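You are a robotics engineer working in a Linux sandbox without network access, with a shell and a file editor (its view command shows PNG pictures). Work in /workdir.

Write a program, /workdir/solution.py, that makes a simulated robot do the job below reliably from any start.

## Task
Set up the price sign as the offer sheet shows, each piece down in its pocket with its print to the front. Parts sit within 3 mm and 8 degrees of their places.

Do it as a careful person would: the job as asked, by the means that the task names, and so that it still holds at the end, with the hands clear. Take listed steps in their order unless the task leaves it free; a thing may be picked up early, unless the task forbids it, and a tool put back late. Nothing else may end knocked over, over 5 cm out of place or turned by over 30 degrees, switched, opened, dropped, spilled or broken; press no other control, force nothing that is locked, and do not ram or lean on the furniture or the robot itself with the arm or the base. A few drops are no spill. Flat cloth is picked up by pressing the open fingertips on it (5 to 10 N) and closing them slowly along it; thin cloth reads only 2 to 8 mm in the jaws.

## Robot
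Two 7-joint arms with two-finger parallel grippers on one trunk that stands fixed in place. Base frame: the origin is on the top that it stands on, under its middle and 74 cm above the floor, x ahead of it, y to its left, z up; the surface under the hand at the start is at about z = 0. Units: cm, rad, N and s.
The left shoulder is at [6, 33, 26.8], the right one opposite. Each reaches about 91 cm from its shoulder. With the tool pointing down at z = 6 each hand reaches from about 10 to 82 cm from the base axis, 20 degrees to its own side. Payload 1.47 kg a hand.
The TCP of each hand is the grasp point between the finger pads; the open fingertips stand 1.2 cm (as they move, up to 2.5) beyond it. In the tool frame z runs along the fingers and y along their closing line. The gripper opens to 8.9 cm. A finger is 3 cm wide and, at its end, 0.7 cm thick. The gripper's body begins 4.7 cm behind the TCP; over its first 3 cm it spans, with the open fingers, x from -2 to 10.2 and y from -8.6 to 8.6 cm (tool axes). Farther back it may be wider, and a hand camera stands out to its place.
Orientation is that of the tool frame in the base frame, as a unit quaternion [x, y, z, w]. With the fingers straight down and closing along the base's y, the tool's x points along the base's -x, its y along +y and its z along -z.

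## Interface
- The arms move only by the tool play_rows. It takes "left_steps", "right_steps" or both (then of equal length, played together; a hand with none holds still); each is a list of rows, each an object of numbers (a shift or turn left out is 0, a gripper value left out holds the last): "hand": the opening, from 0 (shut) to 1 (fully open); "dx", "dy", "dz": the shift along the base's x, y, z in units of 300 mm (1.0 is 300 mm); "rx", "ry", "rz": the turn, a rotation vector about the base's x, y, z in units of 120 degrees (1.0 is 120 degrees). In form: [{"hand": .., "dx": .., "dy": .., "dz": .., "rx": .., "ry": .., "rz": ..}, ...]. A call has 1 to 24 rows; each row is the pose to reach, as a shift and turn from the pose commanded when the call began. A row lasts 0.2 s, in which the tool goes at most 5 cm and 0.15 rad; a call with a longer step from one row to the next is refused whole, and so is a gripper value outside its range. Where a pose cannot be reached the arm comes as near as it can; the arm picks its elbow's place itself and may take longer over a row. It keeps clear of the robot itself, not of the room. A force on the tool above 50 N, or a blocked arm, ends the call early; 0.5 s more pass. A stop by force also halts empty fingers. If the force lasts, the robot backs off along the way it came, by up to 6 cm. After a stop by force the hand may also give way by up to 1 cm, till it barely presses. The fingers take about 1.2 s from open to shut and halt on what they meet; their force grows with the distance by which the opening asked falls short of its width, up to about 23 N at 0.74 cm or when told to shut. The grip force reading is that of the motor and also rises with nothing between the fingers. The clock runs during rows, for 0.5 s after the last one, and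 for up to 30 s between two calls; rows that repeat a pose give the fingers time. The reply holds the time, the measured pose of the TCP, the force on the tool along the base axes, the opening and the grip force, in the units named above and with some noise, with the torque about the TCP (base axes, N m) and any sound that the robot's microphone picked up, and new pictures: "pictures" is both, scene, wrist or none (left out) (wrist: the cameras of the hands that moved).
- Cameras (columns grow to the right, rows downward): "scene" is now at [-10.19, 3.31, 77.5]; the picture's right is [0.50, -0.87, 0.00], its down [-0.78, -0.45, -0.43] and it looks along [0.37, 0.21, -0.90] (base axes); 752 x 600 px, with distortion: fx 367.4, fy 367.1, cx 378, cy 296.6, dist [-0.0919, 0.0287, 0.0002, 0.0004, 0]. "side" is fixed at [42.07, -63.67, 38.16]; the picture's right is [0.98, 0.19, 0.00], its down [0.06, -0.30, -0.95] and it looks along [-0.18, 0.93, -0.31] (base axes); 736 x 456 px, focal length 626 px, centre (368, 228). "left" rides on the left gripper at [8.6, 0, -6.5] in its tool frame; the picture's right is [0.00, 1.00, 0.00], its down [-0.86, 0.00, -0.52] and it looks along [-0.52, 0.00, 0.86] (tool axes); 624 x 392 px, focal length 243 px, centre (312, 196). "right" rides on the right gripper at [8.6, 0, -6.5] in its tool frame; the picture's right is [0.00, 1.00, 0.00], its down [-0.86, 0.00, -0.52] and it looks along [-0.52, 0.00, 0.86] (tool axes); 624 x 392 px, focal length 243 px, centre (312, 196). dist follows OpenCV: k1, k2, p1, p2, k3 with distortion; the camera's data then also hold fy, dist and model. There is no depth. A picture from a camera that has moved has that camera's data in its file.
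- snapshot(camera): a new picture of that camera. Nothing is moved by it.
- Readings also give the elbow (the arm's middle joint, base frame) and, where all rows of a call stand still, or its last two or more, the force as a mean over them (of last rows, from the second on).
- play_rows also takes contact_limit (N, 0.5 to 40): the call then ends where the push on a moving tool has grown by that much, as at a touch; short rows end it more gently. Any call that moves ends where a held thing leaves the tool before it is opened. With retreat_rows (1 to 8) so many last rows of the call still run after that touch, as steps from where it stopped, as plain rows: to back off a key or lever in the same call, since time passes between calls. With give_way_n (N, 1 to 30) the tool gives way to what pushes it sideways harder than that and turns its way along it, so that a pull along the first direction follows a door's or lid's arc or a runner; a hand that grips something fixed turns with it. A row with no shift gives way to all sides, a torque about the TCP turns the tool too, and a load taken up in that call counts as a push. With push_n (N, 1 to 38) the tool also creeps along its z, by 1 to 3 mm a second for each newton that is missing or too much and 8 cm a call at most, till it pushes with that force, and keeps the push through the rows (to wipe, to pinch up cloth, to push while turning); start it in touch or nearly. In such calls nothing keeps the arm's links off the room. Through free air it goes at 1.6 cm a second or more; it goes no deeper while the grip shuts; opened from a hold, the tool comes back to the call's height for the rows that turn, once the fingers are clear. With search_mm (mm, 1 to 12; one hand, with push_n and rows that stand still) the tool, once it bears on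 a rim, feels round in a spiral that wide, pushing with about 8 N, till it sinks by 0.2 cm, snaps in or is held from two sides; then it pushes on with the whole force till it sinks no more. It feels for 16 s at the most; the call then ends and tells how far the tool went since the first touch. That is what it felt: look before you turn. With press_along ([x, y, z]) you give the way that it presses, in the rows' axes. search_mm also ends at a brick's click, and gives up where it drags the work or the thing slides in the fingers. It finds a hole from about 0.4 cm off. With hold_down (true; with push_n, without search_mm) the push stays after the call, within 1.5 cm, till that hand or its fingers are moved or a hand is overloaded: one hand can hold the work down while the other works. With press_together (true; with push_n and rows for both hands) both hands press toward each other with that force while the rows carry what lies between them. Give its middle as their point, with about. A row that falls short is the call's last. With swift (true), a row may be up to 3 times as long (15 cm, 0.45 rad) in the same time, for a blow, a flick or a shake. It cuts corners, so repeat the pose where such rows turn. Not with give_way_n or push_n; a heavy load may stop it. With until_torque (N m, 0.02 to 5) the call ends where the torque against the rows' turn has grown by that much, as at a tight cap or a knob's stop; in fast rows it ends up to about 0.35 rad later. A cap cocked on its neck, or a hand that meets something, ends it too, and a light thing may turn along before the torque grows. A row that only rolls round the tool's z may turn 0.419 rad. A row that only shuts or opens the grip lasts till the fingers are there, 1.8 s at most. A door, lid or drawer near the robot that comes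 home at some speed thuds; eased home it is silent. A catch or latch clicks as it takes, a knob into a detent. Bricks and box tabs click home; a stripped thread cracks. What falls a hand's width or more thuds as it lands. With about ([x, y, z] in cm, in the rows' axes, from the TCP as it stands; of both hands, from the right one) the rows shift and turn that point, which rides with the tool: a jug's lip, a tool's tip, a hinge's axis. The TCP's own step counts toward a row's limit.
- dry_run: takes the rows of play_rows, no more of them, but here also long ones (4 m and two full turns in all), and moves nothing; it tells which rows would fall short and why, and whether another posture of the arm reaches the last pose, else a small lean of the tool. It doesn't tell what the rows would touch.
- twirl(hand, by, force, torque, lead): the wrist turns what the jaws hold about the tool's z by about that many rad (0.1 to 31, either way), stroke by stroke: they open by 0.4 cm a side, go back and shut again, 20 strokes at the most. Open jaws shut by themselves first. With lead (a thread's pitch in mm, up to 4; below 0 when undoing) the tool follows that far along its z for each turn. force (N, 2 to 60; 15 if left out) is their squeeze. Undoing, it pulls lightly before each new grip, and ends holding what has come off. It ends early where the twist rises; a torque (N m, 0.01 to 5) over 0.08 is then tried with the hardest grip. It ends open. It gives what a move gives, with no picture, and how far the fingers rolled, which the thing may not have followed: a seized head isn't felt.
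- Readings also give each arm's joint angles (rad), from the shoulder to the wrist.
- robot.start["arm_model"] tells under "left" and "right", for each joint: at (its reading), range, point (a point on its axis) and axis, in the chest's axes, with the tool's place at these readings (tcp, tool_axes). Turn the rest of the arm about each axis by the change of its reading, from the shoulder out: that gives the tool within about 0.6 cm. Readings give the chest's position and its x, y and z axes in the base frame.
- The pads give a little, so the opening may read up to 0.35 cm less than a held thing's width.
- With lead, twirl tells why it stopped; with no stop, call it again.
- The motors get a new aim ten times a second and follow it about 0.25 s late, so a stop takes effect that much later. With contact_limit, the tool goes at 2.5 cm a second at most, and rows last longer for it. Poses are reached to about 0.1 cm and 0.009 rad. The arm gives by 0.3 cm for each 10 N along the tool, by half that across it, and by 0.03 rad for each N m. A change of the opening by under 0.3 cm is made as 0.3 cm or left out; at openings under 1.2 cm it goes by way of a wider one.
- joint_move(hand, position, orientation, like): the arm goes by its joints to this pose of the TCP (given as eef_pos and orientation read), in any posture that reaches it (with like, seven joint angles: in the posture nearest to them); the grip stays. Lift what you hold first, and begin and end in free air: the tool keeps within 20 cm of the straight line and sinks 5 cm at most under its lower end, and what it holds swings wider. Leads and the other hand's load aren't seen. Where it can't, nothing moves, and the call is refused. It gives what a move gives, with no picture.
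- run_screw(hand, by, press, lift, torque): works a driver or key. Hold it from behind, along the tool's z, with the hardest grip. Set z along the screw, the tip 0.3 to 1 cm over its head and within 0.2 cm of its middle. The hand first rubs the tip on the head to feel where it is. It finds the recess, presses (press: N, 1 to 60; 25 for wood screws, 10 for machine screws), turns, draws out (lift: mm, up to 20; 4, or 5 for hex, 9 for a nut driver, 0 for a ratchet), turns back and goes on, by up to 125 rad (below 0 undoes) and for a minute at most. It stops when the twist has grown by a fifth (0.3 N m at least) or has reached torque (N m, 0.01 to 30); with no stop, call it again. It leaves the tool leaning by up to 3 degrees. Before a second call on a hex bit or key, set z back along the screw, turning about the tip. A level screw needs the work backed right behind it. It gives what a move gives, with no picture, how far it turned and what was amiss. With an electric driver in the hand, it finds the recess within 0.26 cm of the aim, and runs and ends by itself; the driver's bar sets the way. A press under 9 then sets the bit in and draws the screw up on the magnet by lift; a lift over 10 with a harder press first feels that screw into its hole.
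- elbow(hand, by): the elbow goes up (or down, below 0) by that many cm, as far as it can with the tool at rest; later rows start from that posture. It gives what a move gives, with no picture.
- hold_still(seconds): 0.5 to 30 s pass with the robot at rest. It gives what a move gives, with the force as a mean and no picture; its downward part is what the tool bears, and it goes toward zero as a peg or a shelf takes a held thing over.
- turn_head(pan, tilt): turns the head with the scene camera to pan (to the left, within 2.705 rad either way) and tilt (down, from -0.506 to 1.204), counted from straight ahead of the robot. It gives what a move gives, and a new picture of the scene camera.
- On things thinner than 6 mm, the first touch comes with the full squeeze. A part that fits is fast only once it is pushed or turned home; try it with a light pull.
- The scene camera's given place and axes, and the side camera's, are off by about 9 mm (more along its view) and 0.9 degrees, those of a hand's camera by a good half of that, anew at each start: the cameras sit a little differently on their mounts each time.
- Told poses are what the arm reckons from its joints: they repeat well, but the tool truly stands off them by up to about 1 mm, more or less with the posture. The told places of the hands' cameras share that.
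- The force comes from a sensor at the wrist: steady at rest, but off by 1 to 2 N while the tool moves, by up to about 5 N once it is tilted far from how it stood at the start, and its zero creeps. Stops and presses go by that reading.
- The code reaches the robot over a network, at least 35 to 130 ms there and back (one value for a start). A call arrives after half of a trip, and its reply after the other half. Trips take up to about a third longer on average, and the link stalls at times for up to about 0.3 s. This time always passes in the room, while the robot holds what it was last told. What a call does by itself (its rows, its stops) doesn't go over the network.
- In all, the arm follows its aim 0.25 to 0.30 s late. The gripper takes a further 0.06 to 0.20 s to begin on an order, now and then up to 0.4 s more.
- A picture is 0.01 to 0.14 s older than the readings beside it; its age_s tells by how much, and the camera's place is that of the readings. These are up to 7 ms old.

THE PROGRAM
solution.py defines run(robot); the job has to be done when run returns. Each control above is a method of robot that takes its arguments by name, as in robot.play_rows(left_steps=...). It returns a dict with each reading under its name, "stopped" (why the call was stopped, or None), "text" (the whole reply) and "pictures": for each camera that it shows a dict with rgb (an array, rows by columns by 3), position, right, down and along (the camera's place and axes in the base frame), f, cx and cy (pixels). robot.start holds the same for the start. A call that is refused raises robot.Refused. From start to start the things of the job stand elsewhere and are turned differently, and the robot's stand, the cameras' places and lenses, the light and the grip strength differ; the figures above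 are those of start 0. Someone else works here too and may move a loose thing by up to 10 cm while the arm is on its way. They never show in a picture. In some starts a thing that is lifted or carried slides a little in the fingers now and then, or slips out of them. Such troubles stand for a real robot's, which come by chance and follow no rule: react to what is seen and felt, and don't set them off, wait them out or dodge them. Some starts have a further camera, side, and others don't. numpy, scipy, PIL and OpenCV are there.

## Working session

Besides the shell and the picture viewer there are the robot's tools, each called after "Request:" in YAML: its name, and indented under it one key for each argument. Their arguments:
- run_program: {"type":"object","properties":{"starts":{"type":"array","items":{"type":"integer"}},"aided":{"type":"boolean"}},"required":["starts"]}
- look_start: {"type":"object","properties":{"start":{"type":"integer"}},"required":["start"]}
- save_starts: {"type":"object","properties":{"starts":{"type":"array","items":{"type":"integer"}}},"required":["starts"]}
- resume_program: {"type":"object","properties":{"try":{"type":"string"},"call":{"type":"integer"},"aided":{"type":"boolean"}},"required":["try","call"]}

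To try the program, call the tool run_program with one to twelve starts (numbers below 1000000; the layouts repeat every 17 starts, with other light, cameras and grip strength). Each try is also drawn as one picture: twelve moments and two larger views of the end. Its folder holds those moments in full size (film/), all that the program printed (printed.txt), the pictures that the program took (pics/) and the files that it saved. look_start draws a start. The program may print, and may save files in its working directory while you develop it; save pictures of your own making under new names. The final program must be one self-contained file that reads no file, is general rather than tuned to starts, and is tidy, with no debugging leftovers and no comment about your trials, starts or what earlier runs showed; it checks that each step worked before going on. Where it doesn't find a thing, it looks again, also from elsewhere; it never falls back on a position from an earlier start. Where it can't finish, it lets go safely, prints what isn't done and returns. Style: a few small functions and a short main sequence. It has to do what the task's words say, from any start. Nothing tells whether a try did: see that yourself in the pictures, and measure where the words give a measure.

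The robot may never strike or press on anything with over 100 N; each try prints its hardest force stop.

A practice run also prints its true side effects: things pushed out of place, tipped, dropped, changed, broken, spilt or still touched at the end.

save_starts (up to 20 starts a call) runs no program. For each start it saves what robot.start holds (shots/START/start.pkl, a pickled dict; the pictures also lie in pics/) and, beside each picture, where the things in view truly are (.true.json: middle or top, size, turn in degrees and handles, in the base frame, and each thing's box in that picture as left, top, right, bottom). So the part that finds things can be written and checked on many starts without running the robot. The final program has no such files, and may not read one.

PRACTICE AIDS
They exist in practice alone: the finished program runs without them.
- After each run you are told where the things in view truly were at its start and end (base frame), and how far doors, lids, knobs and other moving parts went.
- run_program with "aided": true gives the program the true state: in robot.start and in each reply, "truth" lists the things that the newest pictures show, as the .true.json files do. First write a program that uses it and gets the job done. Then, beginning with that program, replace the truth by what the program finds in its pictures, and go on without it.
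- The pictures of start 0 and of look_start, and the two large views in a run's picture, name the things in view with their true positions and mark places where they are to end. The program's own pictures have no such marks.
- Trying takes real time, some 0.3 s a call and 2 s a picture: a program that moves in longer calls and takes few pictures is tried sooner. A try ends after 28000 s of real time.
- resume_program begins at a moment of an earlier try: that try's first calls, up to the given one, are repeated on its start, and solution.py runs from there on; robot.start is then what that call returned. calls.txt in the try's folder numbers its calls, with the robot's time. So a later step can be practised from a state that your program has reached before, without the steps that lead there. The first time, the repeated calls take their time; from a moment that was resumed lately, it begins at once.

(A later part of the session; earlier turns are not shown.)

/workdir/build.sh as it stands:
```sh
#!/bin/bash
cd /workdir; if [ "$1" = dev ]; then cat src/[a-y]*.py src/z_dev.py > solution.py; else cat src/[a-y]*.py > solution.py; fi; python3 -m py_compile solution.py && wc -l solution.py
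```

```bash
cd /workdir && cat src/e_planning.py src/z_dev.py; cat t16.py; cat t36.py
```

```text
# ---------------------------------------------------------------- planning a move

ABOVE = 3.5  # a carried piece halts this far over its place
STANDARDS = (.45, 1.3, EASY), (.3, 9, EASY), (.3, 9, UNWOUND), (.1, 9, UNWOUND)  # room, dearest grasp, joint bounds
PAD = np.mgrid[-1.4:1.5:.2, :1, -2.9:0:.2].reshape(3, -1).T  # points on a finger pad, from its tip


@dataclass(eq=False)
class Grasp:
    """The tool's pose in a piece's axes: as the hand comes to it, and once the fingers have squared it up."""
    meet: Box
    hold: Box
    width: float
    opening: float
    style: tuple
    cost: float


def grasps_of(piece):
    """The ways to take the piece from above; one that has come to lie on something may be taken by a corner."""
    found = []
    for across in np.eye(3)[(piece.size < 5) & (abs(piece.R[2]) < .72)]:
        up = upward(Box(R=piece.R * (1 - across)))
        along = np.cross(across, up)
        width, half, top = across @ piece.size, abs(along) @ piece.size / 2, abs(up) @ piece.size / 2
        offsets = {round(side * offset, 1) for side in (1, -1) for offset in (0, half / 2 * (half > 1), half - 1.6, max(half, 1.4))}
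        for flip, lean in itertools.product((0, np.pi), np.radians(range(-60, 61, 15))):
            R = np.c_[along, across, up] @ tool_axes(flip, lean)
            levels = {max(.25 + 1.5 * abs(np.sin(lean)) - top, level) for level in (min(.2, top - 2.2), .2, top - .8, top - 1.3, top - 4.5)}
            for offset, level in itertools.product(offsets, levels):
                area = .04 * (piece.size / 2 + across > abs(PAD @ R.T + along * offset + up * level)).all(1).sum()
                if area < .9 or abs(offset) > max(half - 1, 1) and piece.freedom is RESTING:
                    continue
                hold, pivot = Box(along * offset + up * level - R[:, 2] * fingertip(width), R), Box(up * (top + level) / 2)
                for roll in (0, .17, -.17, .35, -.35) if width == THICK else (0,):
                    meet = pivot @ Box(R=turn(along * roll)) @ pivot.inverse() @ hold
                    cost = 2 * lean ** 2 + 8 * abs(roll) + .1 * abs(offset) + .3 * abs(level - .2) + max(0, 3 - area)
                    found += [Grasp(meet, hold, width, round(width + play, 1), (*across, flip, lean, roll), cost + .3 * (width - play))
                              for play in (2, 1.2, .7)]
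    return found


def hand_room(tool, grasp, opening, piece, boxes):
    """How far the open hand stays from the piece and the boxes on its way down to the pose, and the shut one from the boxes."""
    opened, shut = (tool.out(hand_points(width)) for width in (opening, grasp.width))
    if clearance(opened[::7], boxes, 0) < 0:
        return -1
    return min(clearance(np.vstack([opened + Z * rise for rise in (0, 1.3, 3, 5, 8)]), boxes + [piece], 1),
               clearance(np.vstack([shut, shut + Z * 1.5]), boxes, 1) + .1)


def over(tool, piece, by):
    """The tool's pose raised until its fingertips are that far above the piece."""
    return tool.shifted(Z * (piece.p[2] + height(piece) / 2 + by - tool.out(hand_points(THICK))[:, 2].min()))


def routes(start, goal, things):
    """Paths for a piece from the start to over the goal: the short, low ones that pass over few things first."""
    hover, aside, found = goal.shifted(Z * ABOVE), np.cross(Z, goal.p - start.p + 1e-3), []
    quaternion = Rotation.from_matrix(goal.R @ start.R.T).as_quat(canonical=True)
    short = 2 * np.arctan2(quaternion[2], quaternion[3])
    tilt = rotvec(turn(Z * -short) @ goal.R @ start.R.T)
    yaws = [yaw for yaw in short + np.array([0, 2, -2]) * np.pi if abs(yaw) < 5]
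    for bulge in (0, 8, -8, 16, -16, 26, -26):
        middle = (start.p + goal.p) / 2 + aside / length(aside) * bulge
        track = np.vstack([np.linspace(start.p, middle, 8), np.linspace(middle, goal.p, 8)[1:]]) * (1, 1, 0)
        crossed = np.mean(np.min([box.distance(track[1:-2] + Z) for box in things], 0) < 2 + start.size[0] / 4)
        for gap, yaw, early in itertools.product((3, 7, 12, 17), yaws, (.5, 0, 1)):
            first = max(gap + height(start) / 2, start.p[2] + 2.5)
            second = max(first, gap + height(goal) / 2)
            levels = np.interp(range(15), (0, 7, 14), (first, second, max(second, hover.p[2] + 2.5)))
            cost = length(np.diff(track, axis=0)).sum() / 40 + 3 * crossed + gap / 8 + abs(yaw) / 4 + abs(early - .5)
            found.append((cost, track + np.outer(levels, Z), np.interp(range(15), (0, 7, 14), (0, early, 1)), yaw))
    for _, track, shares, yaw in sorted(found, key=lambda route: route[0]):
        yield [Box(point, turn(Z * yaw * share) @ turn(tilt * share) @ start.R) for point, share in zip(track, shares)] + [hover]


def pulls(piece, axes, boxes, things):
    """Paths on which the shut fingers press on the piece and pull it away from the things, or at least upright."""
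    body, middle = piece.grown(-.2).surface(.7), piece.p + Z / (2 * abs(piece.R[2]) / piece.size).max()
    crest = piece.R @ (upward(piece) * piece.size / 2)
    found = [(np.inf, piece.p + crest, crest * (-2, -2, 0))] * bool(length(crest[:2]) > .7)
    for angle, far in itertools.product(np.radians(range(0, 360, 15)), (5, 9, 14, 20)):
        way = turn(Z * angle) @ axes[:, 0] * far
        if all(clearance(body + way * step / far, things) > 0 for step in range(1, far + 1)):
            room = np.min([box.distance(body + way) for box in things], 0)
            tipping, gain = abs(way @ piece.R[:, 1]) > .3 * far, min(room.min(), 8) + 2 * min(room.max(), 4)
            found.append((far / 4 + 3 * tipping + abs(middle[0] + way[0] - 35) / 6 - gain, middle, way))
    for (_, top, way), lean, heading in itertools.product(
            sorted(found, key=lambda pull: pull[0]), (0, .3, .6), np.radians(range(0, 360, 30))):
        R = tool_axes(heading, lean)
        hand = hand_points(0) @ R.T
        press = Box(top - hand[hand[:, 2] < hand[:, 2].min() + .1].mean(0), R)
        path = [press.shifted(Z * 10), press, press.shifted(way), press.shifted(way + Z * 10)]
        if all(clearance(pose.out(hand_points(0)), boxes) > .3 for pose in subdivide(path, 2, 1)):
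            yield path


class Planner:
    """Finds ways to move a piece of the cell on from a start."""

    def __init__(self, cell, piece, start):
        noise = functools.partial(cell.random.uniform, 0, cell.variety)
        arms = sorted(cell.arms, key=lambda arm: length(arm.base - .7 * start.p - .3 * cell.stand.p) + 60 * noise())
        self.boxes = {arm: cell.obstacles(arm, piece) for arm in arms if length(arm.base - start.p) < 85}
        self.piece, self.grasps = start, sorted(grasps_of(start), key=lambda grasp: grasp.cost + noise())
        self.things, self.around = cell.things(piece), [TABLE] + cell.posts + cell.things(piece)
        self.failures = collections.Counter()  # how often no path was found, for each arm and style of grasp
        self.pick_room, self.pick_postures = functools.cache(self.pick_room), functools.cache(self.pick_postures)

    def pick_room(self, grasp):
        pick = self.piece @ grasp.meet
        return hand_room(pick, grasp, grasp.opening, self.piece, self.around) if pick.R[2, 2] < -.45 else -1

    def pick_postures(self, arm, grasp):
        """Postures high over the piece from which the arm can come down to the grasp."""
        pick = self.piece @ grasp.meet
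        path = [over(pick, self.piece, 8), pick]
        raised = (arm.solve(path[0], q) for q in arm.postures(pick, self.boxes[arm]))
        return list(itertools.islice((q for q in raised if q is not None and arm.can_follow(q, path, self.boxes[arm])), 2))

    def carry(self, arm, grasp, goal, bounds):
        """A posture and the tool's path from it to over the goal, or None."""
        pick, place, boxes = self.piece @ grasp.meet, goal @ grasp.hold, self.boxes[arm]
        postures = [q for q in self.pick_postures(arm, grasp) if arm.can_follow(q, [over(pick, self.piece, 8), pick], boxes, bounds)]
        if not postures or self.failures[arm, grasp.style] > 8 or not any(q[3] < bounds[3] for q in arm.postures(place, boxes)):
            return None
        held = grasp.hold.inverse() @ Box(size=self.piece.size)
        load = np.vstack([hand_points(grasp.width), held.surface()])
        paths = ([pose @ grasp.hold for pose in route] for route in routes(pick @ held, goal, self.things))
        free = (path for path in paths if all(clearance(pose.out(load), boxes) > 1 for pose in path[-2::-1]))
        for path in itertools.islice(free, 12):
            for q in postures:
                if arm.can_follow(q, [over(pick, self.piece, 8), pick, *path, place], boxes, bounds):
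                    return q, path
        self.failures[arm, grasp.style] += 1
        return None

    def grasps_for(self, goal, margin, dearest):
        """The cheapest grasp of each style that leaves the hand that much room at the start and at the goal."""
        styles = set()
        for grasp in self.grasps:
            _, tilt, down = goal.R[2] @ grasp.hold.R
            if (grasp.cost < dearest and down < -.48 and abs(tilt) < .1 and grasp.style not in styles and self.pick_room(grasp) > margin
                    and hand_room(goal @ grasp.hold, grasp, round(grasp.width + 1, 1), goal, self.around) > margin):
                styles.add(grasp.style)
                yield grasp

    def ways(self, goals):
        """Goal, arm, grasp, posture and path for each way to one of the goals: first the easy ones with room to spare."""
        for (margin, dearest, bounds), goal in itertools.product(STANDARDS, goals):
            plans = ((arm, grasp, self.carry(arm, grasp, goal, bounds)) for grasp in self.grasps_for(goal, margin, dearest) for arm in self.boxes)
            yield from itertools.islice(((goal, arm, grasp, *way) for arm, grasp, way in plans if way), 3)

# ---- dev harness
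import pickle,time,traceback,sys,builtins
DROP=.3; SURVEYS=24
LOG=[]; OUT=open('out.txt','w'); TRUTH={}; NOW=[0]; SURV=[0]; DONE=set(); RNG=[None]
def say(*a): OUT.write(' '.join(map(str,a))+' '); OUT.flush()
def print(a):
    if not a.startswith('Looking'): builtins.print(a)
    for x,y in (('Looking again, as ',''),('; the commanded pose is now the measured one',''),('the held thing left the tool','SLIP'),('arm was stopped: stopped',''),(' from the lower left',''),('(left hand)',''),('(right hand)','')): a=a.replace(x,y)
    say('<%s>'%' '.join(a.split())[:90])
np.set_printoptions(suppress=True,linewidth=200,precision=1)
class Spy:
    def __init__(s,robot): s.robot=robot; s.start=robot.start; s.Refused=robot.Refused; s.n=0
    def __getattr__(s,k):
        f=getattr(s.robot,k)
        def g(**kw):
            try: r=f(**kw)
            except s.robot.Refused as e: say('REF' if k=='joint_move' else 'REFUSED '+str(e)[:150]); raise
            s.n+=k!='dry_run'
            for t in r.get('truth') or []: TRUTH[t['name']]=t
            NOW[0]=r.get('t',NOW[0]); st=r.get('stopped') or ''
            if 'search_mm' in kw: say('search')
            elif 'passed its limit' in st or 'block' in st: say('FORCE',k,'c%d'%s.n,st[:90])
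            if k=='dry_run' and 'fall short' in r['text']: say('short')
            if k=='snapshot': s.last=r
            return r
        return g
def dump(b): return None if b is None else dict(p=b.p,R=b.R,size=b.size,kind=b.kind,free=b.freedom,glyph=b.glyph,colour=b.colour)
_look=Cell.look
def look(self,arm):
    v=_look(self,arm); r=arm.robot.last; pic=dict(r['pictures'][arm.name]); pic['rgb']=cv2.imencode('.png',pic['rgb'][:,:,::-1])[1]
    LOG.append(dict(tag=sys._getframe(1).f_code.co_name,survey=SURV[0],arm=arm.name,pic=pic,tool=(arm.pose.p,arm.pose.R),w=arm.opening,q=arm.joints,oq=self.other(arm).joints,truth=r.get('truth'),t=arm.reading['t'],mount=arm.mount.copy(),blinds=[(b.p,b.R,b.size) for b in v.blinds],
      pieces=[dump(p) for p in self.pieces],stand=dump(self.stand),sheet=dump(self.sheet)))
    return v
Cell.look=look
def nameof(p):
    ks=[k for k in TRUTH if 'plate' in k or 'block' in k or 'header' in k]
    if not ks: return '%.0f@%.0f,%.0f'%(p.size[0],*p.p[:2]),0
    k=min(ks,key=lambda k:length(TRUTH[k]['centre']-p.p)); return k.replace('number ','')[:3],length(TRUTH[k]['centre']-p.p)
def stance(b):
    u=upward(b); return ('U' if u[2]>0 else 'D' if u[2]<0 else 'E' if u[0] else 'F' if u[1]<0 else 'B')+('~%.0f'%np.degrees(np.arccos(min(1,abs(b.R[2]).max()))) if abs(b.R[2]).max()<.985 else '')
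_survey=Cell.survey
def survey(self,jitter):
    SURV[0]+=1; say('\nS%d c%d'%(SURV[0],self.arms[0].robot.n)); W=_survey(self,jitter)
    ch=match(W,self.pieces); odd=[]
    for p in self.pieces:
        k,e=nameof(p); i=ch.index(p) if p in ch else None; near=self.stand.distance(p.p*(1,1,0))<3; seated=i is not None and is_seated(p,W[i])
        if e>.3 or p.glyph is None or stance(p)!='U' or (i is not None and mismatch(p,W[i])>.22) or (near and not seated):
            odd.append('%s %s%s e%.1f%s%s'%(k,stance(p),'?'*(p.glyph is None),e,' at%s'%self.stand.into(p.p) if near else '','' if i is None or p.glyph is None or mismatch(p,W[i])<.22 else ' mis%.2f'%mismatch(p,W[i])))
    names=' '.join(nameof(p)[0] if p else 'NONE' for p in ch)
    say('[%s%s%s]'%('n%d '%len(self.pieces)*(len(self.pieces)!=13),names+' ' if (TRUTH or 'NONE' in names) and names!='jui fou sev fiv col two eig zer off' else '','|'.join(odd)))
    return W
Cell.survey=survey
_carry=carry
def carry(cell,arm,piece,grasp,path,goal):
    P=cell.stand.distance(goal.p*(1,1,0))<0; k=nameof(piece)[0]; l,r=np.degrees(grasp.style[4:])
    say(k+(':%s>%s'%(stance(piece),'P' if P else stance(goal)) if stance(piece)!='U' or not P else '')+('(%s%.0f,%.0f)'%(arm.name[0],l,r) if abs(l)>20 or r else ''))
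    key=tuple(goal.p.round(-0)//3)
    if P and DROP and k not in DONE and not DONE.add(k) and RNG[0].uniform()<DROP:
        poses=subdivide(path,1,.1); near=[i for i,q in enumerate(poses) if cell.stand.distance((q@grasp.hold.inverse()).p*(1,1,0))<3]; n=RNG[0].choice(near)
        arm.move([q for q in path if min(range(len(poses)),key=lambda i:sum(poses[i].off(q)))<n]+[poses[n]]); arm.grip(3); raise Trouble('DROP%s'%cell.stand.into((poses[n]@grasp.hold.inverse()).p))
    _carry(cell,arm,piece,grasp,path,goal); r=arm.pose.p-(goal@grasp.hold).p
    if abs(r).max()>.4: say('res',r)
_pp=press_and_pull
def press_and_pull(arm,path):
    say('DRAG',path[2].p-path[1].p,'c%d'%arm.robot.n); _pp(arm,path)
_run=run
def run(robot):
    robot=Spy(robot); RNG[0]=np.random.default_rng(int(robot.start['pictures']['scene']['rgb'].sum()))
    try: _run(robot)
    except Exception: say(traceback.format_exc()); print('EXCEPTION')
    finally: say('END t',NOW[0],'cpu',round(time.process_time()),'\n'); pickle.dump(dict(log=LOG,start={k:v for k,v in robot.start.items() if k!='pictures'}),open('log.pkl','wb'))
from dbg import *
ORDER=['juice plate','number four block','number seven block','number five block','cola plate','number two block','number eight block','number zero block','offer header']
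def world(n):
    T=truth_of(n); c=Cell(Fake(start_of(n)))
    def tb(k): b=tbox(T[k]); return Thing(b.p,b.R,b.size)
    c.sheet=replace(tb('offer sheet'),shape=SHEET); c.stand=replace(tb('price sign stand'),shape=TIERS+RIMS)
    c.table=Box((32.5,c.stand.p[1]*.5,0),size=(84,122,0)); c.fences=fences(c.table)
    P={k:tb(k) for k in T if T[k]['size'][2]<6}; c.pieces=list(P.values()); return c,P
if __name__=='__main__':
  for n in map(int,sys.argv[1:]):
    c,P=world(n); out=[]
    for k,pk in zip(ORDER,POCKETS):
        if k not in P: out.append(k+' unknown'); continue
        p=P[k]; goal=c.stand@pk; t0=time.time(); pl=next(Planner(c,p,p).ways([goal]),None); dt=time.time()-t0
        if pl is None: out.append('NONE %s %s %.0fs'%(k,p.p[:2],dt))
        else:
            _,arm,g,q,path=pl
            if g.cost>1 or dt>5 or abs(q[4])>1.5: out.append('%s %s %s lean %d roll %d cost %.1f q5 %.1f z %.0f %.0fs'%(k.replace('number ','')[:5],p.p[:2].round(),arm.name[0],np.degrees(g.style[4]),np.degrees(g.style[5]),g.cost,q[4],path[7].p[2],dt))
        p.p,p.R=goal.p,goal.R
    print(n,' | '.join(out),flush=True)
# offline logic test: random drops on the table, ideal execution
from t16 import *
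import lib
G=lib.__dict__; NOTE=[]; CELL_=[None]
def fake_carry(cell,arm,piece,grasp,path,goal):
    NOTE.append('%s%s>%s(%s l%d r%d)'%('' if piece is cell.target else 'OTHER',stance(piece),'P' if goal.p[2]>3 and cell.stand.distance(goal.p*(1,1,0))<0 else stance(goal),arm.name[0],np.degrees(grasp.style[4]),np.degrees(grasp.style[5]))); piece.p,piece.R=goal.p,goal.R
def fake_drag(arm,path):
    piece=min(CELL_[0].pieces,key=lambda p:length(p.p[:2]-path[1].p[:2]))
    way=path[2].p-path[1].p; NOTE.append('drag%.0f'%length(way)); piece.p=piece.p+way
    if not upward(piece)[1] and abs(way@piece.R[:,1])>.3*length(way):
        s=np.sign(way@piece.R[:,1]); h=height(piece); piece.R=turn(np.cross(Z,piece.R[:,1]*s)*np.pi/2)@piece.R; piece.p[2]=.7; NOTE.append('tips')
def stance(b):
    u=upward(b); return 'U' if u[2]>0 else 'D' if u[2]<0 else 'E' if u[0] else 'F' if u[1]<0 else 'B'
G.update(carry=fake_carry,take=lambda *a:None,press_and_pull=fake_drag)
Cell.go=lambda s,*a:True; Cell.look=lambda s,a:None; Cell.confirm=lambda *a:None
_cf=Arm.can_follow; Arm.can_follow=lambda s,q,p,b,bounds=UNWOUND: bounds is np.inf or _cf(s,q,p,b,bounds)
Arm.reaches=lambda *a:True; Arm.grip=lambda *a:None; Arm.move=lambda *a,**k:None
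def scenario(seed):
    r=np.random.default_rng(seed); n=seed%17; c,P=world(n); c.table=Box((32.5,c.stand.p[1]*.5,0),size=(84,122,0)); c.fences=fences(c.table)
    i=r.choice([0,1,2,3,4,4,5,6,7,8,8,8]); 
    if ORDER[i] not in P: return None
    for k,pk in zip(ORDER[:i],POCKETS):
        if k in P: g=c.stand@pk; P[k].p,P[k].R=g.p,g.R
    p=c.target=P[ORDER[i]]; goal=c.stand@POCKETS[i]; home=p.p.copy()
    for q in c.pieces: q.glyph=1
    while True:
        R=turn(Z*r.uniform(0,6.3))@[np.eye(3),turn(X*np.pi/2),turn(X*-np.pi/2),turn(X*np.pi/2),turn(X*-np.pi/2),turn(Y*np.pi/2),turn(Y*np.pi)][r.integers(7 if p.size[0]<4 else 5)]
        s=r.uniform(0,1); p.R=R; p.p=(home*(1-s)+goal.p*s+r.normal(0,4,3))*(1,1,0)+Z*height(p)/2
        if clearance(p.surface(.5),c.things(p)+c.posts)>0.05 and min(clearance(b.surface(.7),[p]) for b in c.things(p))>0: return c,p,goal,n,ORDER[i]
if __name__=='__main__':
  stats=collections.Counter()
  for seed in eval(sys.argv[1]):
    s=scenario(seed)
    if s is None: continue
    c,p,goal,n,k=s; NOTE.clear(); CELL_[0]=c; t0=time.time(); head='%d %s %s %s gap %.1f:'%(seed,k.replace('number ','')[:5],stance(p),p.p[:2].round(),clearance(p.surface(),c.things(p)+c.posts,9)); ok=False
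    try:
        for step in range(7):
            p.glyph=None if stance(p)=='B' or (stance(p)!='F' and c.stand.distance(p.out(Y*-4))<0 and p.p[2]<3) else 1
            c.variety=.1*step
            if bring(c,p,goal): ok=True; break
    except Trouble as e: NOTE.append('NOWAY')
    stats['ok' if ok else 'fail']+=1; stats['moves']+=len(NOTE)
    if not ok or len(NOTE)>int(sys.argv[2]) or time.time()-t0>40: print(head,' '.join(NOTE),'%.0fs'%(time.time()-t0),flush=True)
  print(dict(stats))
```

```bash
cd /workdir && cat src/c_vision.py src/d_reading.py
```

```text
# ---------------------------------------------------------------- finding things

WHITE, COLOURED, DARK, BARE = range(4)
TABLE_TINT = np.array([-.155, 0, .155])  # the logarithm of the light blue top's colour against white
LIKENESS = np.array([[1, 0, .3, 0], [0, 1, 0, 0], [.5, 0, 1, 0]])  # white may lie in shade, and dark may gleam
RESTING, LOOSE = np.diag([1, 1, 0, 0, 0, .3]), np.diag([1, 1, 1, .3, .3, .3])
NEAR = (.6, .4, .3, .3)  # how far from the expected outline each round of a fit looks for edges
MOUNT_ERROR = np.array([.4, .4, .4, .012, .012, .012])
CELL, GRID = .5, np.moveaxis(np.mgrid[-10:76:.5, -70:70:.5, .25:18:.5], 0, -1).astype(np.float32)
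FLOOR = GRID[:, :, 0]
STANCES = [np.eye(3), turn(Y * np.pi / 2), turn(X * np.pi / 2)]  # upright, on end and flat


@dataclass(eq=False)
class Thing(Box):
    """A piece, or with a shape of several boxes the stand; freedom holds the ways that a fit may move it."""
    kind: int = WHITE
    freedom: np.ndarray = field(default_factory=lambda: RESTING)
    shape: list = None
    colour: np.ndarray = None
    glyph: np.ndarray = None

    def parts(self):
        return [self @ box for box in self.shape or [Box(size=self.size)]]


def ramp(values, low, high):
    return ((values - low) / (high - low)).clip(0, 1)


def parts_of(things):
    return [box for thing in things for box in thing.parts()]


class View:
    """A picture from a hand's camera; blinds are the boxes of the robot at that moment."""

    def __init__(self, arm, picture, blinds):
        self.arm, self.blinds = arm, blinds
        self.told = Box(picture["position"], turn(rotvec(np.c_[picture["right"], picture["down"], picture["along"]])))
        self.f, self.centre = picture["f"], np.array([picture["cx"], picture["cy"]]) - .5
        self.rgb = cv2.GaussianBlur(picture["rgb"].astype(np.float32), (0, 0), .7)

    def kinds(self):
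        """For each pixel, how far it counts as white, coloured, dark or bare table."""
        tint, brightness = self.tint(cv2.GaussianBlur(self.rgb, (0, 0), .7))
        foreign = length(tint - TABLE_TINT)
        solid, shade = ramp(foreign, .06, .13), .35 * ramp(-foreign, -.07, -.03)
        coloured = ramp(length(tint), .24, .34) * solid
        dark = ramp(-brightness - shade, .6, .9) * (1 - coloured)
        light = 1 - coloured - dark
        return np.float32(np.dstack([light * solid, coloured, dark, light * (1 - solid)]))

    def tint(self, rgb):
        """The logarithms of the colour against white and of the brightness against the table."""
        ratio = np.log((rgb + 4) / (self.arm.table_colour + 4))
        return ratio - ratio.mean(-1, keepdims=True) + TABLE_TINT, ratio.mean(-1)

    @property
    def camera(self):
        return self.told @ Box(self.arm.mount[:3], turn(self.arm.mount[3:]))

    def project(self, points):
        seen = self.camera.into(points)
        return seen[..., :2] / seen[..., 2:].clip(.01) * self.f + self.centre

    def sees(self, points, boxes):
        inside = (abs(self.project(points) - self.centre) < self.centre - 5).all(-1)
        inside[inside] = ~hidden(self.camera.p, points[inside], self.blinds + boxes)
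        return inside

    def over_table(self, boxes):
        """The pixels that lie within the table's outline and show neither the robot nor the boxes."""
        bare = cv2.morphologyEx(np.uint8(self.kinds[..., BARE] > .5), cv2.MORPH_OPEN, np.ones((9, 9)))
        _, labels, stats, _ = cv2.connectedComponentsWithStats(bare)
        mask, table = np.zeros(bare.shape, np.uint8), np.uint8(bare & (stats[labels, cv2.CC_STAT_AREA] > 3000))
        if table.any():
            cv2.fillConvexPoly(mask, cv2.convexHull(cv2.findNonZero(table)), 1)
        for box in self.blinds + boxes:
            points = box.grown(.3).surface(3)
            points = points[self.camera.into(points)[:, 2] > 1]
            if len(points) > 2:
                cv2.fillConvexPoly(mask, cv2.convexHull(np.int32(self.project(points))), 0)
        return mask

    def outline(self, thing, boxes, reach):
        """Look for the thing's outline within reach of where it should be.

        Gives its visible points, the pixels that each moves per cm, how many pixels farther out the edge is found,
        and how sure that edge is.
        """
        camera = self.camera
        points, normals = map(np.vstack, zip(*[silhouette(box, camera.p) for box in thing.parts()]))
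        visible, beyond = self.sees(points + normals * .15, boxes), 3 * (points + normals * .15) - 2 * camera.p
        if thing.shape:
            visible &= ~hidden(camera.p, beyond, thing.parts())
        points, normals, backed = points[visible], normals[visible], hidden(camera.p, beyond[visible], boxes)
        if not len(points):
            return points, normals, np.zeros(0), np.zeros(0)
        outward = (normals @ camera.R)[:, :2]
        gain = normals * (self.f / camera.into(points)[:, 2] / length(outward))[:, None]
        span = np.ceil(reach * np.median(length(gain))) + 3
        steps = np.arange(-span, span + .1, .5)
        line = self.project(points)[:, None] + steps[:, None] * (outward / length(outward)[:, None])[:, None]
        rgb, kinds = sample(self.rgb, line), sample(self.kinds, line)
        contrast = length(rgb - np.roll(rgb, 1, 1) + np.roll(rgb, -1, 1) - rgb)
        evidence = np.cumsum(kinds[..., thing.kind] - kinds[..., BARE], 1) / 2
        strength = contrast * np.exp(np.where(backed[:, None], -(2 * steps / span) ** 2,
                                              2 * (evidence - evidence.max(1, keepdims=True) + 2).clip(None, 0)))
        each, best = np.arange(len(points)), strength[:, 4:-4].argmax(1) + 4
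        before, peak, after = (contrast[each, best + k] for k in (-1, 0, 1))
        offset = steps[best] + ((after - before) / (2 * peak - before - after).clip(1e-3) / 4).clip(-.5, .5)
        sure = ramp(strength[each, best], 3, 7) * (kinds[each, best - 4] @ LIKENESS[thing.kind]) * (peak >= np.maximum(before, after) * .95)
        return points, gain, offset, sure


def sample(image, pixels):
    if not len(pixels):
        return np.zeros(pixels.shape[:-1] + image.shape[2:])
    rows = np.float32(pixels).reshape(len(pixels), -1, 2)
    return cv2.remap(image, rows, None, cv2.INTER_LINEAR).reshape(pixels.shape[:-1] + image.shape[2:])


@functools.cache
def edge_points(size):
    """Points along a box's edges, each with its edge's direction and the signs of the two faces that meet there."""
    counts = [max(3, int(length((b - a) * size) / .6)) for a, b in EDGES]
    points = np.vstack([np.linspace(a, b, 2 * n + 1)[1::2] for (a, b), n in zip(EDGES, counts)]) * size
    return points, np.repeat(EDGES[:, 1] - EDGES[:, 0], counts, 0), np.repeat(EDGES.sum(1), counts, 0)


def silhouette(box, eye):
    """Points on the box's outline as seen from the eye, without edges seen end on, and the directions that lead out of it."""
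    points, along, faces = edge_points(tuple(box.size))
    eye = box.into(eye)
    normals = np.cross(points - eye, along)
    rim = ((faces * eye > box.size / 2).sum(1) == 1) & (length(normals) > .3 * length(points - eye))
    normals = normals[rim] * (np.sign((normals * points).sum(1)) / length(normals))[rim, None]
    return box.out(points[rim]), normals @ box.R.T


def fit(things, views, boxes, reaches=NEAR, arms=()):
    """Move the things, and the cameras of the arms on their mounts, until the outlines agree with the views."""
    for reach in reaches:
        rows, offsets, weights = [], [], []
        for index, thing in enumerate(things):
            others = boxes + parts_of(other for other in things if other is not thing)
            for view in views:
                points, gain, offset, sure = view.outline(thing, others, reach)
                row, camera = np.zeros((len(points), len(things) + len(arms), 6)), view.camera
                row[:, index] = np.c_[gain, np.cross(points - thing.p, gain)] @ thing.freedom
                if view.arm in arms:
                    pull = gain @ camera.R
                    row[:, len(things) + arms.index(view.arm)] = -np.c_[pull, np.cross(camera.into(points), pull)] * MOUNT_ERROR
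                rows.append(row)
                offsets.append(offset)
                weights.append(sure)
        J, offsets, weights = np.vstack(rows), np.concatenate(offsets), np.concatenate(weights)
        J = J.reshape(len(J), 6 * (len(things) + len(arms)))
        drift, step = np.concatenate([np.zeros(6 * len(things))] + [arm.mount / MOUNT_ERROR for arm in arms]), 0 * J.sum(0)
        for tolerance in (4, 2, 1, .7):
            weighted = J.T * (weights / (1 + ((offsets - J @ step) / tolerance) ** 2) ** 2)
            step = np.linalg.solve(weighted @ J + 3 * np.eye(len(step)), weighted @ offsets - 3 * drift)
        steps = step.reshape(-1, 6)
        for thing, step in zip(things, steps):
            move = thing.freedom @ step
            thing.p, thing.R = thing.p + move[:3], turn(move[3:]) @ thing.R
        for arm, step in zip(arms, steps[len(things):]):
            arm.mount = arm.mount + step * MOUNT_ERROR


def support(thing, views, boxes):
    """The share of the thing's visible outline that the views bear out, and the number of its visible points."""
    _, gain, offset, sure = map(np.concatenate, zip(*[view.outline(thing, boxes, .3) for view in views]))
    agrees = ramp(sure, .1, .5) * ramp(-abs(offset) / (.6 + .12 * length(gain)), -1.5, -.75)
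    return agrees.sum() / max(len(agrees), 1), len(agrees)


def is_gone(piece, view, boxes):
    """Whether the view shows bare table where the piece should be."""
    points = piece.grown(-.4).surface(.7)
    points = points[view.sees(points, boxes) & (length(points - view.camera.p) < 32)]
    return sample(view.kinds[..., BARE], view.project(points)).sum() > .6 * (len(points) + 10)


def table_colour(views):
    """The commonest colour that the views show over the middle of the table."""
    points = GRID[50:124:2, 60:220:2, 0].reshape(-1, 3)
    rgb = np.vstack([sample(view.rgb, view.project(points[view.sees(points, [])])) for view in views])
    tint = np.log((rgb + 4) / (rgb + 4).mean(1, keepdims=True))
    return np.median(rgb[length(tint - np.median(tint, 0)) < .08], 0)


def tally(views, points, boxes):
    """For each point of the grid, how many views show it as white, coloured, dark or bare table."""
    return sum(sample(view.kinds * view.over_table(boxes)[..., None], view.project(points)) for view in views)


def find_table(views):
    """The table's top as a flat box, as far as the grid reaches."""
    low, high = np.percentile(FLOOR[tally(views, FLOOR, [])[..., BARE] > 1.5], (1, 99), 0)
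    return Box((low + high) / 2, size=high - low)


def clusters(counts, kind):
    """The connected groups of cells that the views agree on as being of that kind, the largest first."""
    labels, _ = ndimage.label((counts[..., kind] > 1.9) & (counts[..., BARE] < .2 * counts[..., kind]))
    groups = [GRID[where] for where in ndimage.value_indices(labels, ignore_value=0).values()]
    return sorted((group for group in groups if len(group) > 20), key=len, reverse=True)


def settle(piece, seeds, counts, random):
    """The piece at the pose near the seeds that has the most of its kind just inside and the least just outside."""
    spacing, radius = length(piece.size) / 12 + .5, length(piece.size) / 2
    inner, outer = (Box(size=piece.size).grown(by).surface(spacing) for by in (-.25, .6))
    volume, free = counts[..., piece.kind] - counts[..., BARE], piece.freedom.diagonal() > 0
    places = np.where(free[:3], random.choice(seeds, 600), piece.p)
    spins = Rotation.from_rotvec(random.uniform(-np.pi, np.pi, (600, 3)) * free[3:]).as_matrix() @ piece.R
    for spread in (1.2, .9, .6, .4, .3, .2, .1):
        inside, outside = (ndimage.map_coordinates(
            volume, ((points @ spins.transpose(0, 2, 1) + places[:, None] - GRID[0, 0, 0]) / CELL).T, order=1,
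            mode="nearest").mean(0) for points in (inner, outer))
        best = np.repeat(np.argsort(outside - inside)[:25], 8)
        noise = random.normal(0, spread, (len(best), 6)) * free * (np.arange(len(best)) % 8 > 0)[:, None]
        places, spins = places[best] + noise[:, :3], Rotation.from_rotvec(noise[:, 3:] / radius).as_matrix() @ spins[best]
    return replace(piece, p=places[0], R=spins[0])


def best_fit(guesses, views, boxes, reaches=NEAR):
    """Fit each guess to the views; gives the one that they bear out best and the share of it that they do."""
    results = []
    for guess in guesses:
        fit([guess], views, boxes, reaches)
        share, count = support(guess, views, boxes)
        results.append(((share - .5) * count, guess, share * min(1, count / 50)))
    return max(results, key=lambda result: result[0])[1:]


def stand_guesses(views, boxes):
    """The stand with its front along each side of the darkest large patch on the table."""
    counts = tally(views, FLOOR, boxes)
    solid = np.uint8((counts.sum(-1) > 1.9) & (counts[..., BARE] < .9))
    labels, _ = ndimage.label(cv2.morphologyEx(solid, cv2.MORPH_OPEN, cv2.getStructuringElement(cv2.MORPH_ELLIPSE, (15, 15))))
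    darkest = np.bincount(labels.ravel(), (counts[..., DARK] * (labels > 0)).ravel()).argmax()
    corners = np.c_[cv2.boxPoints(cv2.minAreaRect(FLOOR[labels == darkest][:, :2].copy())), np.zeros(4)]
    for front in (corners + np.roll(corners, 1, 0)) / 2:
        back = corners.mean(0) - front
        R = turn(Z * np.arctan2(-back[0], back[1]))
        yield Thing(front + R @ Y * 6.5, R, (25, 13.2, 11), DARK, shape=TIERS + RIMS)


def find_stand(last, views, sheet, pieces, arms):
    """The stand, where it last was or elsewhere; its first fit also tells how the cameras sit on their mounts."""
    boxes, mounts, results = sheet.parts() + pieces, [arm.mount for arm in arms], []
    for stand in [*stand_guesses(views, sheet.parts()), *([replace(last)] if last else [])]:
        fit([stand], views, boxes, (1.2, .8, .5, 1.2, 1, .8, .6, .4, .3), () if last else arms)
        results.append((support(stand, views, boxes)[0], stand, [arm.mount for arm in arms]))
        for arm, mount in zip(arms, mounts):
            arm.mount = mount
    share, stand, mounts = max(results, key=lambda result: result[0])
    if share < .45:
        raise Trouble("the stand is not to be seen")
    for arm, mount in zip(arms, mounts):
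        arm.mount = mount
    return stand


def guess_piece(kind, seeds, floors, counts, views, boxes, random):
    """The piece that best explains the seeds: at rest on one of the floors or, failing that, in any pose."""
    sizes = [np.array([long, THICK, HIGH]) for long in ((DIGIT,) if kind == WHITE else (PLATE, HEADER))]
    resting = [settle(Thing(Z * (floor + abs(R @ size) / 2), R, size, kind), seeds, counts, random)
               for floor, size, R in itertools.product(floors, sizes, STANCES)]
    piece, share = best_fit(resting, views, boxes)
    piece.freedom = LOOSE if piece.p[2] > height(piece) / 2 + 1 else RESTING
    if share < .7:
        loose = [settle(Thing(size=size, kind=kind, freedom=LOOSE), seeds, counts, random) for size in sizes * 4]
        other, other_share = best_fit(loose, views, boxes, (1.2, .9) + NEAR)
        if other_share > share + .12:
            return other, other_share
    return piece, share


def still_there(pieces, views, boxes):
    """Those of the pieces that the views show where they last were."""
    fitted = [replace(piece) for piece in pieces]
    if fitted:
        fit(fitted, views, boxes)
    return [new for new, old in zip(fitted, pieces) if np.all(np.less(new.off(old), (.6, .2)))
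            and support(new, views, boxes + [other for other in fitted if other is not new])[0] > .6]


def unexplained(views, stand, boxes):
    """The tally over the grid without what the boxes account for; where the stand shows through, there is no piece either."""
    counts, near = tally(views, GRID, boxes), ndimage.find_objects(np.uint8(stand.distance(FLOOR) < 5))[0]
    for view in views:
        dark = sample(view.kinds[..., DARK], view.project(GRID[near]))
        counts[near][..., BARE] += dark * view.sees(GRID[near], boxes + stand.parts()) / 2
    counts[near][np.min([(stand @ tier).distance(GRID[near]) for tier in TIERS], 0) < 0] = np.eye(4)[BARE]
    return counts


def find_pieces(known, views, stand, boxes, random):
    """The known pieces, those in the pockets and all others in the views; and the places that call for a closer look."""
    pieces, doubts, solid = list(known), [], boxes + [stand @ tier for tier in TIERS]
    for pocket in POCKETS:
        guess = stand @ Thing(pocket.p, pocket.R, pocket.size, WHITE if pocket.size[0] == DIGIT else COLOURED, LOOSE)
        if all(piece.distance(guess.p) > .3 for piece in pieces):
            piece, share = best_fit([guess], views, boxes + stand.parts() + pieces)
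            pieces += [piece] * bool(share > .65)
    for _ in range(6):
        counts, before, riddles = unexplained(views, stand, [box.grown(.5) for box in boxes] + pieces), len(pieces), []
        for kind in (COLOURED, WHITE):
            for seeds in clusters(counts, kind):
                floors = [0] + [tier.size[2] for tier in TIERS if (stand @ tier).distance(seeds).min() < 2]
                piece, share = guess_piece(kind, seeds, floors, counts, views, boxes + stand.parts() + pieces, random)
                if share > .45 and clearance(piece.grown(-.5).surface(), solid + pieces) > 0:
                    pieces.append(piece)
                    doubts += [piece.p] * bool(piece.freedom is LOOSE or share < .55)
                elif len(seeds) > 150 and seeds[:, 2].min() < 11:
                    riddles.append(seeds.mean(0))
        if len(pieces) == before:
            break
    return pieces, doubts + riddles


# ---------------------------------------------------------------- reading the print

PANEL = SHEET[0] @ Box((0, 0, -.5), size=(35.6, .4, 20.6))  # the dark drawing of the sign on the sheet
SHARP = 4.0  # pixels per cm at which print can be read
UNLIKE = .36  # the mismatch from which on two pieces are not the same


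def sheet_guesses(view):
    """Where the sheet stands, going by the lower corners of each dark four-sided patch with cells in it."""
    contours, tree = cv2.findContours(np.uint8(view.kinds[..., DARK] > .4), cv2.RETR_CCOMP, cv2.CHAIN_APPROX_SIMPLE)
    areas, camera = np.array([cv2.contourArea(contour) for contour in contours]), view.camera
    foot = PANEL.out(Z * -PANEL.size[2] / 2)
    for index in np.flatnonzero(areas > 4000):
        corners = cv2.approxPolyDP(cv2.convexHull(contours[index]), .15 * areas[index] ** .5, True)[:, 0]
        if len(corners) == 4 and (areas[tree[0, :, 3] == index] > areas[index] / 60).sum() > 3:
            rays = np.c_[(corners - view.centre) / view.f, np.ones(4)] @ camera.R.T
            a, b = (camera.p + ray * (foot[2] - camera.p[2]) / ray[2] for ray in rays[np.argsort(rays[:, 2] / length(rays))[:2]])
            right = (b - a) * np.sign(np.cross(b - a, a - camera.p)[2])
            R = turn(Z * np.arctan2(right[1], right[0]))
            if abs(length(right) - PANEL.size[0]) < 5:
                yield Thing((a + b) / 2 - R @ foot, R, (42, 19.3, 26.5), shape=SHEET)


def find_sheet(last, views):
    guesses = [guess for view in views for guess in sheet_guesses(view)] + ([replace(last)] if last else [])
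    sheet, share = best_fit(guesses, views, [], (2.5, 1.5, 1, .6, .4)) if guesses else (None, 0)
    if share < .15:
        raise Trouble("the offer sheet is not to be seen")
    return sheet


def face_points(box, margin, step=.1):
    """A grid over the box's front, from its top left."""
    wide, high = box.size[[0, 2]] / 2 - margin
    x, z = np.meshgrid(np.arange(-wide, wide + step / 2, step), np.arange(high, -high - step / 2, -step))
    return box.out(np.dstack([x, np.full_like(x, -box.size[1] / 2 - .03), z]))


def sharpness(eye, f, box):
    """The pixels per cm that the box's front has, seen from the eye, where it is most foreshortened."""
    return -f * box.into(eye)[1] / length(eye - box.p) ** 2


def print_points(box, boxes):
    """Points over the middle of the box's front, without those behind a pocket's rim."""
    points = face_points(box, min(box.size[0] / 5, 1.2), .4).reshape(-1, 3)
    return points[(points[:, 2] > box.p[2] - .8) | (np.min([other.distance(points) for other in boxes], 0) > .5)]


def clear_views(box, views, boxes):
    """The views that show the middle of the box's front, each with its sharpness, the sharpest first."""
    points = print_points(box, boxes)
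    ranked = sorted(((sharpness(view.camera.p, view.f, box), view) for view in views), key=lambda pair: -pair[0])
    return [(sharp, view) for sharp, view in ranked if sharp > 2 and view.sees(points, boxes).mean() > .88]


def read_print(picture, covered=np.False_):
    """The print in a picture of a face: its contrast, its shape cut to its extent, and its rise over the middle."""
    grey, border = np.float32(picture.mean(-1)), ~ndimage.binary_erosion(np.ones(picture.shape[:2]), iterations=4)
    ground = np.median(grey[border & ~covered] if np.any(border & ~covered) else grey)
    grey[covered] = ground
    low, high = np.percentile(grey, (4, 96))
    ink = cv2.morphologyEx(grey * (1 if high - ground > ground - low else -1), cv2.MORPH_TOPHAT, np.ones((19, 19)))
    full = np.percentile(ink[3:-3, 3:-3], 97)
    labels, _ = ndimage.label(ink > full / 2)
    inked = (labels > 0) & ~np.isin(labels, np.r_[labels[0], labels[-1], labels[:, 0], labels[:, -1]])
    x, y, wide, high = cv2.boundingRect(np.uint8(inked & (np.bincount(labels.ravel())[labels] > 40)))
    if high < 20:
        return full / (ground + 10), None, 0
    glyph = ndimage.gaussian_filter(cv2.resize(ink[y:y + high, x:x + wide], (24, 24), interpolation=cv2.INTER_AREA), 1)
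    glyph -= glyph.mean()
    return full / (ground + 10), glyph / np.linalg.norm(glyph), (len(ink) - high) / 2 - y


def read_sheet(sheet, stand, views, boxes):
    """What belongs in each pocket: a piece at its place there, with the colour and the print that the sheet shows."""
    for _, view in clear_views(sheet @ PANEL, views, boxes):
        picture = sample(view.rgb, view.project(face_points(sheet @ PANEL, -1.5)))
        value = picture.max(-1)
        labels, _ = ndimage.label(value > np.percentile(value, (10, 90)) @ (.68, .32))
        cells = [(rows, columns) for rows, columns in ndimage.find_objects(labels)
                 if 45 < rows.stop - rows.start < 70 and columns.stop - columns.start > 40]
        cells.sort(key=lambda cell: (-round(cell[0].start / 65 - .3), cell[1].start))
        cells = [picture[cell][4:-4, 4:-4] for cell in cells]
        if len(cells) == len(POCKETS) and all(read_print(cell)[1] is not None for cell in cells):
            return [stand @ Thing(pocket.p, pocket.R, pocket.size, glyph=read_print(cell)[1],
                                  colour=view.tint(np.median(cell, (0, 1)))[0]) for pocket, cell in zip(POCKETS, cells)]
    raise Trouble("the offer sheet cannot be read")


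def read_face(face, views, boxes):
    """The sharpness of the best view of the face and what read_print makes of it; an unseen face may be printed."""
    for sharp, view in clear_views(face, views, boxes)[:1]:
        points = face_points(face, .25)
        covered = ndimage.binary_dilation(~view.sees(points, boxes), iterations=2)
        return sharp, *read_print(sample(view.rgb, view.project(points)), covered)
    return 0, .25, None, 0


def colour_of(piece, views, boxes):
    points = piece.grown(-.4).surface()
    return np.median(np.vstack([view.tint(sample(view.rgb, view.project(points[view.sees(points, boxes)])))[0] for view in views]), 0)


def mismatch(piece, wanted):
    """How unlike the piece is to the wanted one: near 0 if it is the same, 0.3 if unread print may make it so."""
    unread = piece.glyph is None or wanted.glyph is None
    shape = .3 if unread else (1 - (piece.glyph * wanted.glyph).sum()) * (DIGIT / piece.size[0]) ** .5
    hues = [thing.colour / max(length(thing.colour), .4) for thing in (piece, wanted)]
    return shape + 2 * max(0, length(hues[0] - hues[1]) - .35) + abs(piece.size[0] - wanted.size[0])


def match(wanted, pieces):
    """For each wanted piece, the one among the pieces that is like it, or None."""
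    costs = np.array([[mismatch(piece, other) + min(length(piece.p - other.p), 20) / 1000 for piece in pieces] for other in wanted])
    costs = costs.reshape(len(wanted), len(pieces)).clip(None, UNLIKE)
    pairs = {row: pieces[column] for row, column in zip(*linear_sum_assignment(costs)) if costs[row, column] < UNLIKE}
    return [pairs.get(row) for row in range(len(wanted))]
```

```bash
cd /workdir && ./build.sh dev && cat lib.py | head -20 && (OMP_NUM_THREADS=1 timeout 500 python3 t16.py $(seq 0 16) > /tmp/t16.txt 2>&1 & OMP_NUM_THREADS=1 timeout 550 python3 t36.py 'range(0,30)' 3 > /tmp/t36.txt 2>&1; wait); cat /tmp/t16.txt | cut -c1-200; cat /tmp/t36.txt | cut -c1-200
```

```text
1438 solution.py
import glob,pickle,json,time,sys
exec(''.join(open(f).read() for f in sorted(glob.glob('/workdir/src/[a-y]*.py'))))
from mont import mont
np.set_printoptions(suppress=True,linewidth=200,precision=2)
class Fake:
    class Refused(Exception): pass
    def __init__(s,start): s.start=start
def truth_of(n):
    T={}
    for f in glob.glob(f'/workdir/shots/{n}/pics/*.true.json'):
        for t in json.load(open(f))['things']: T[t['name']]=t
    return T
def tbox(t):
    b=Box(t['centre'],turn(Z*np.radians(t['yaw'])),t['size'])
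    if 'stand' in t['name'] or 'sheet' in t['name']: b.p[2]=0
    return b
def start_of(n): return pickle.load(open(f'/workdir/shots/{n}/start.pkl','rb'))
0 
1 
2 four  [ 20. -38.] r lean 0 roll 0 cost -0.2 q5 -3.0 z 12 39s
3 
4 
5 four  [43. -6.] r lean 0 roll 9 cost 1.5 q5 0.1 z 18 2s
6 offer [42. 12.] l lean 0 roll -9 cost 2.1 q5 0.1 z 9 1s
7 four  [  5. -18.] l lean -14 roll 9 cost 1.3 q5 -0.4 z 8 3s
8 
9 
10 
11 five  [  9. -51.] r lean 0 roll 0 cost -0.2 q5 2.9 z 12 33s | two b [  0. -23.] l lean 0 roll 20 cost 2.6 q5 -0.4 z 8 6s
12 
13 
14 juice [20. 25.] r lean -14 roll 9 cost 1.3 q5 -0.2 z 8 18s
15 juice [-2. 13.] r lean 0 roll -20 cost 2.6 q5 0.5 z 12 4s
16 
28 eight D [ 45. -38.] gap 1.7: D>E(r l29 r20) E>U(r l-45 r0) U>P(r l0 r0) 51s
{'ok': 30, 'moves': 61}
```

```bash
cd /workdir && sed -i 's/^DROP=.3; SURVEYS=24/DROP=0; SURVEYS=24/' src/z_dev.py && ./build.sh dev
```

```text
1438 solution.py
```

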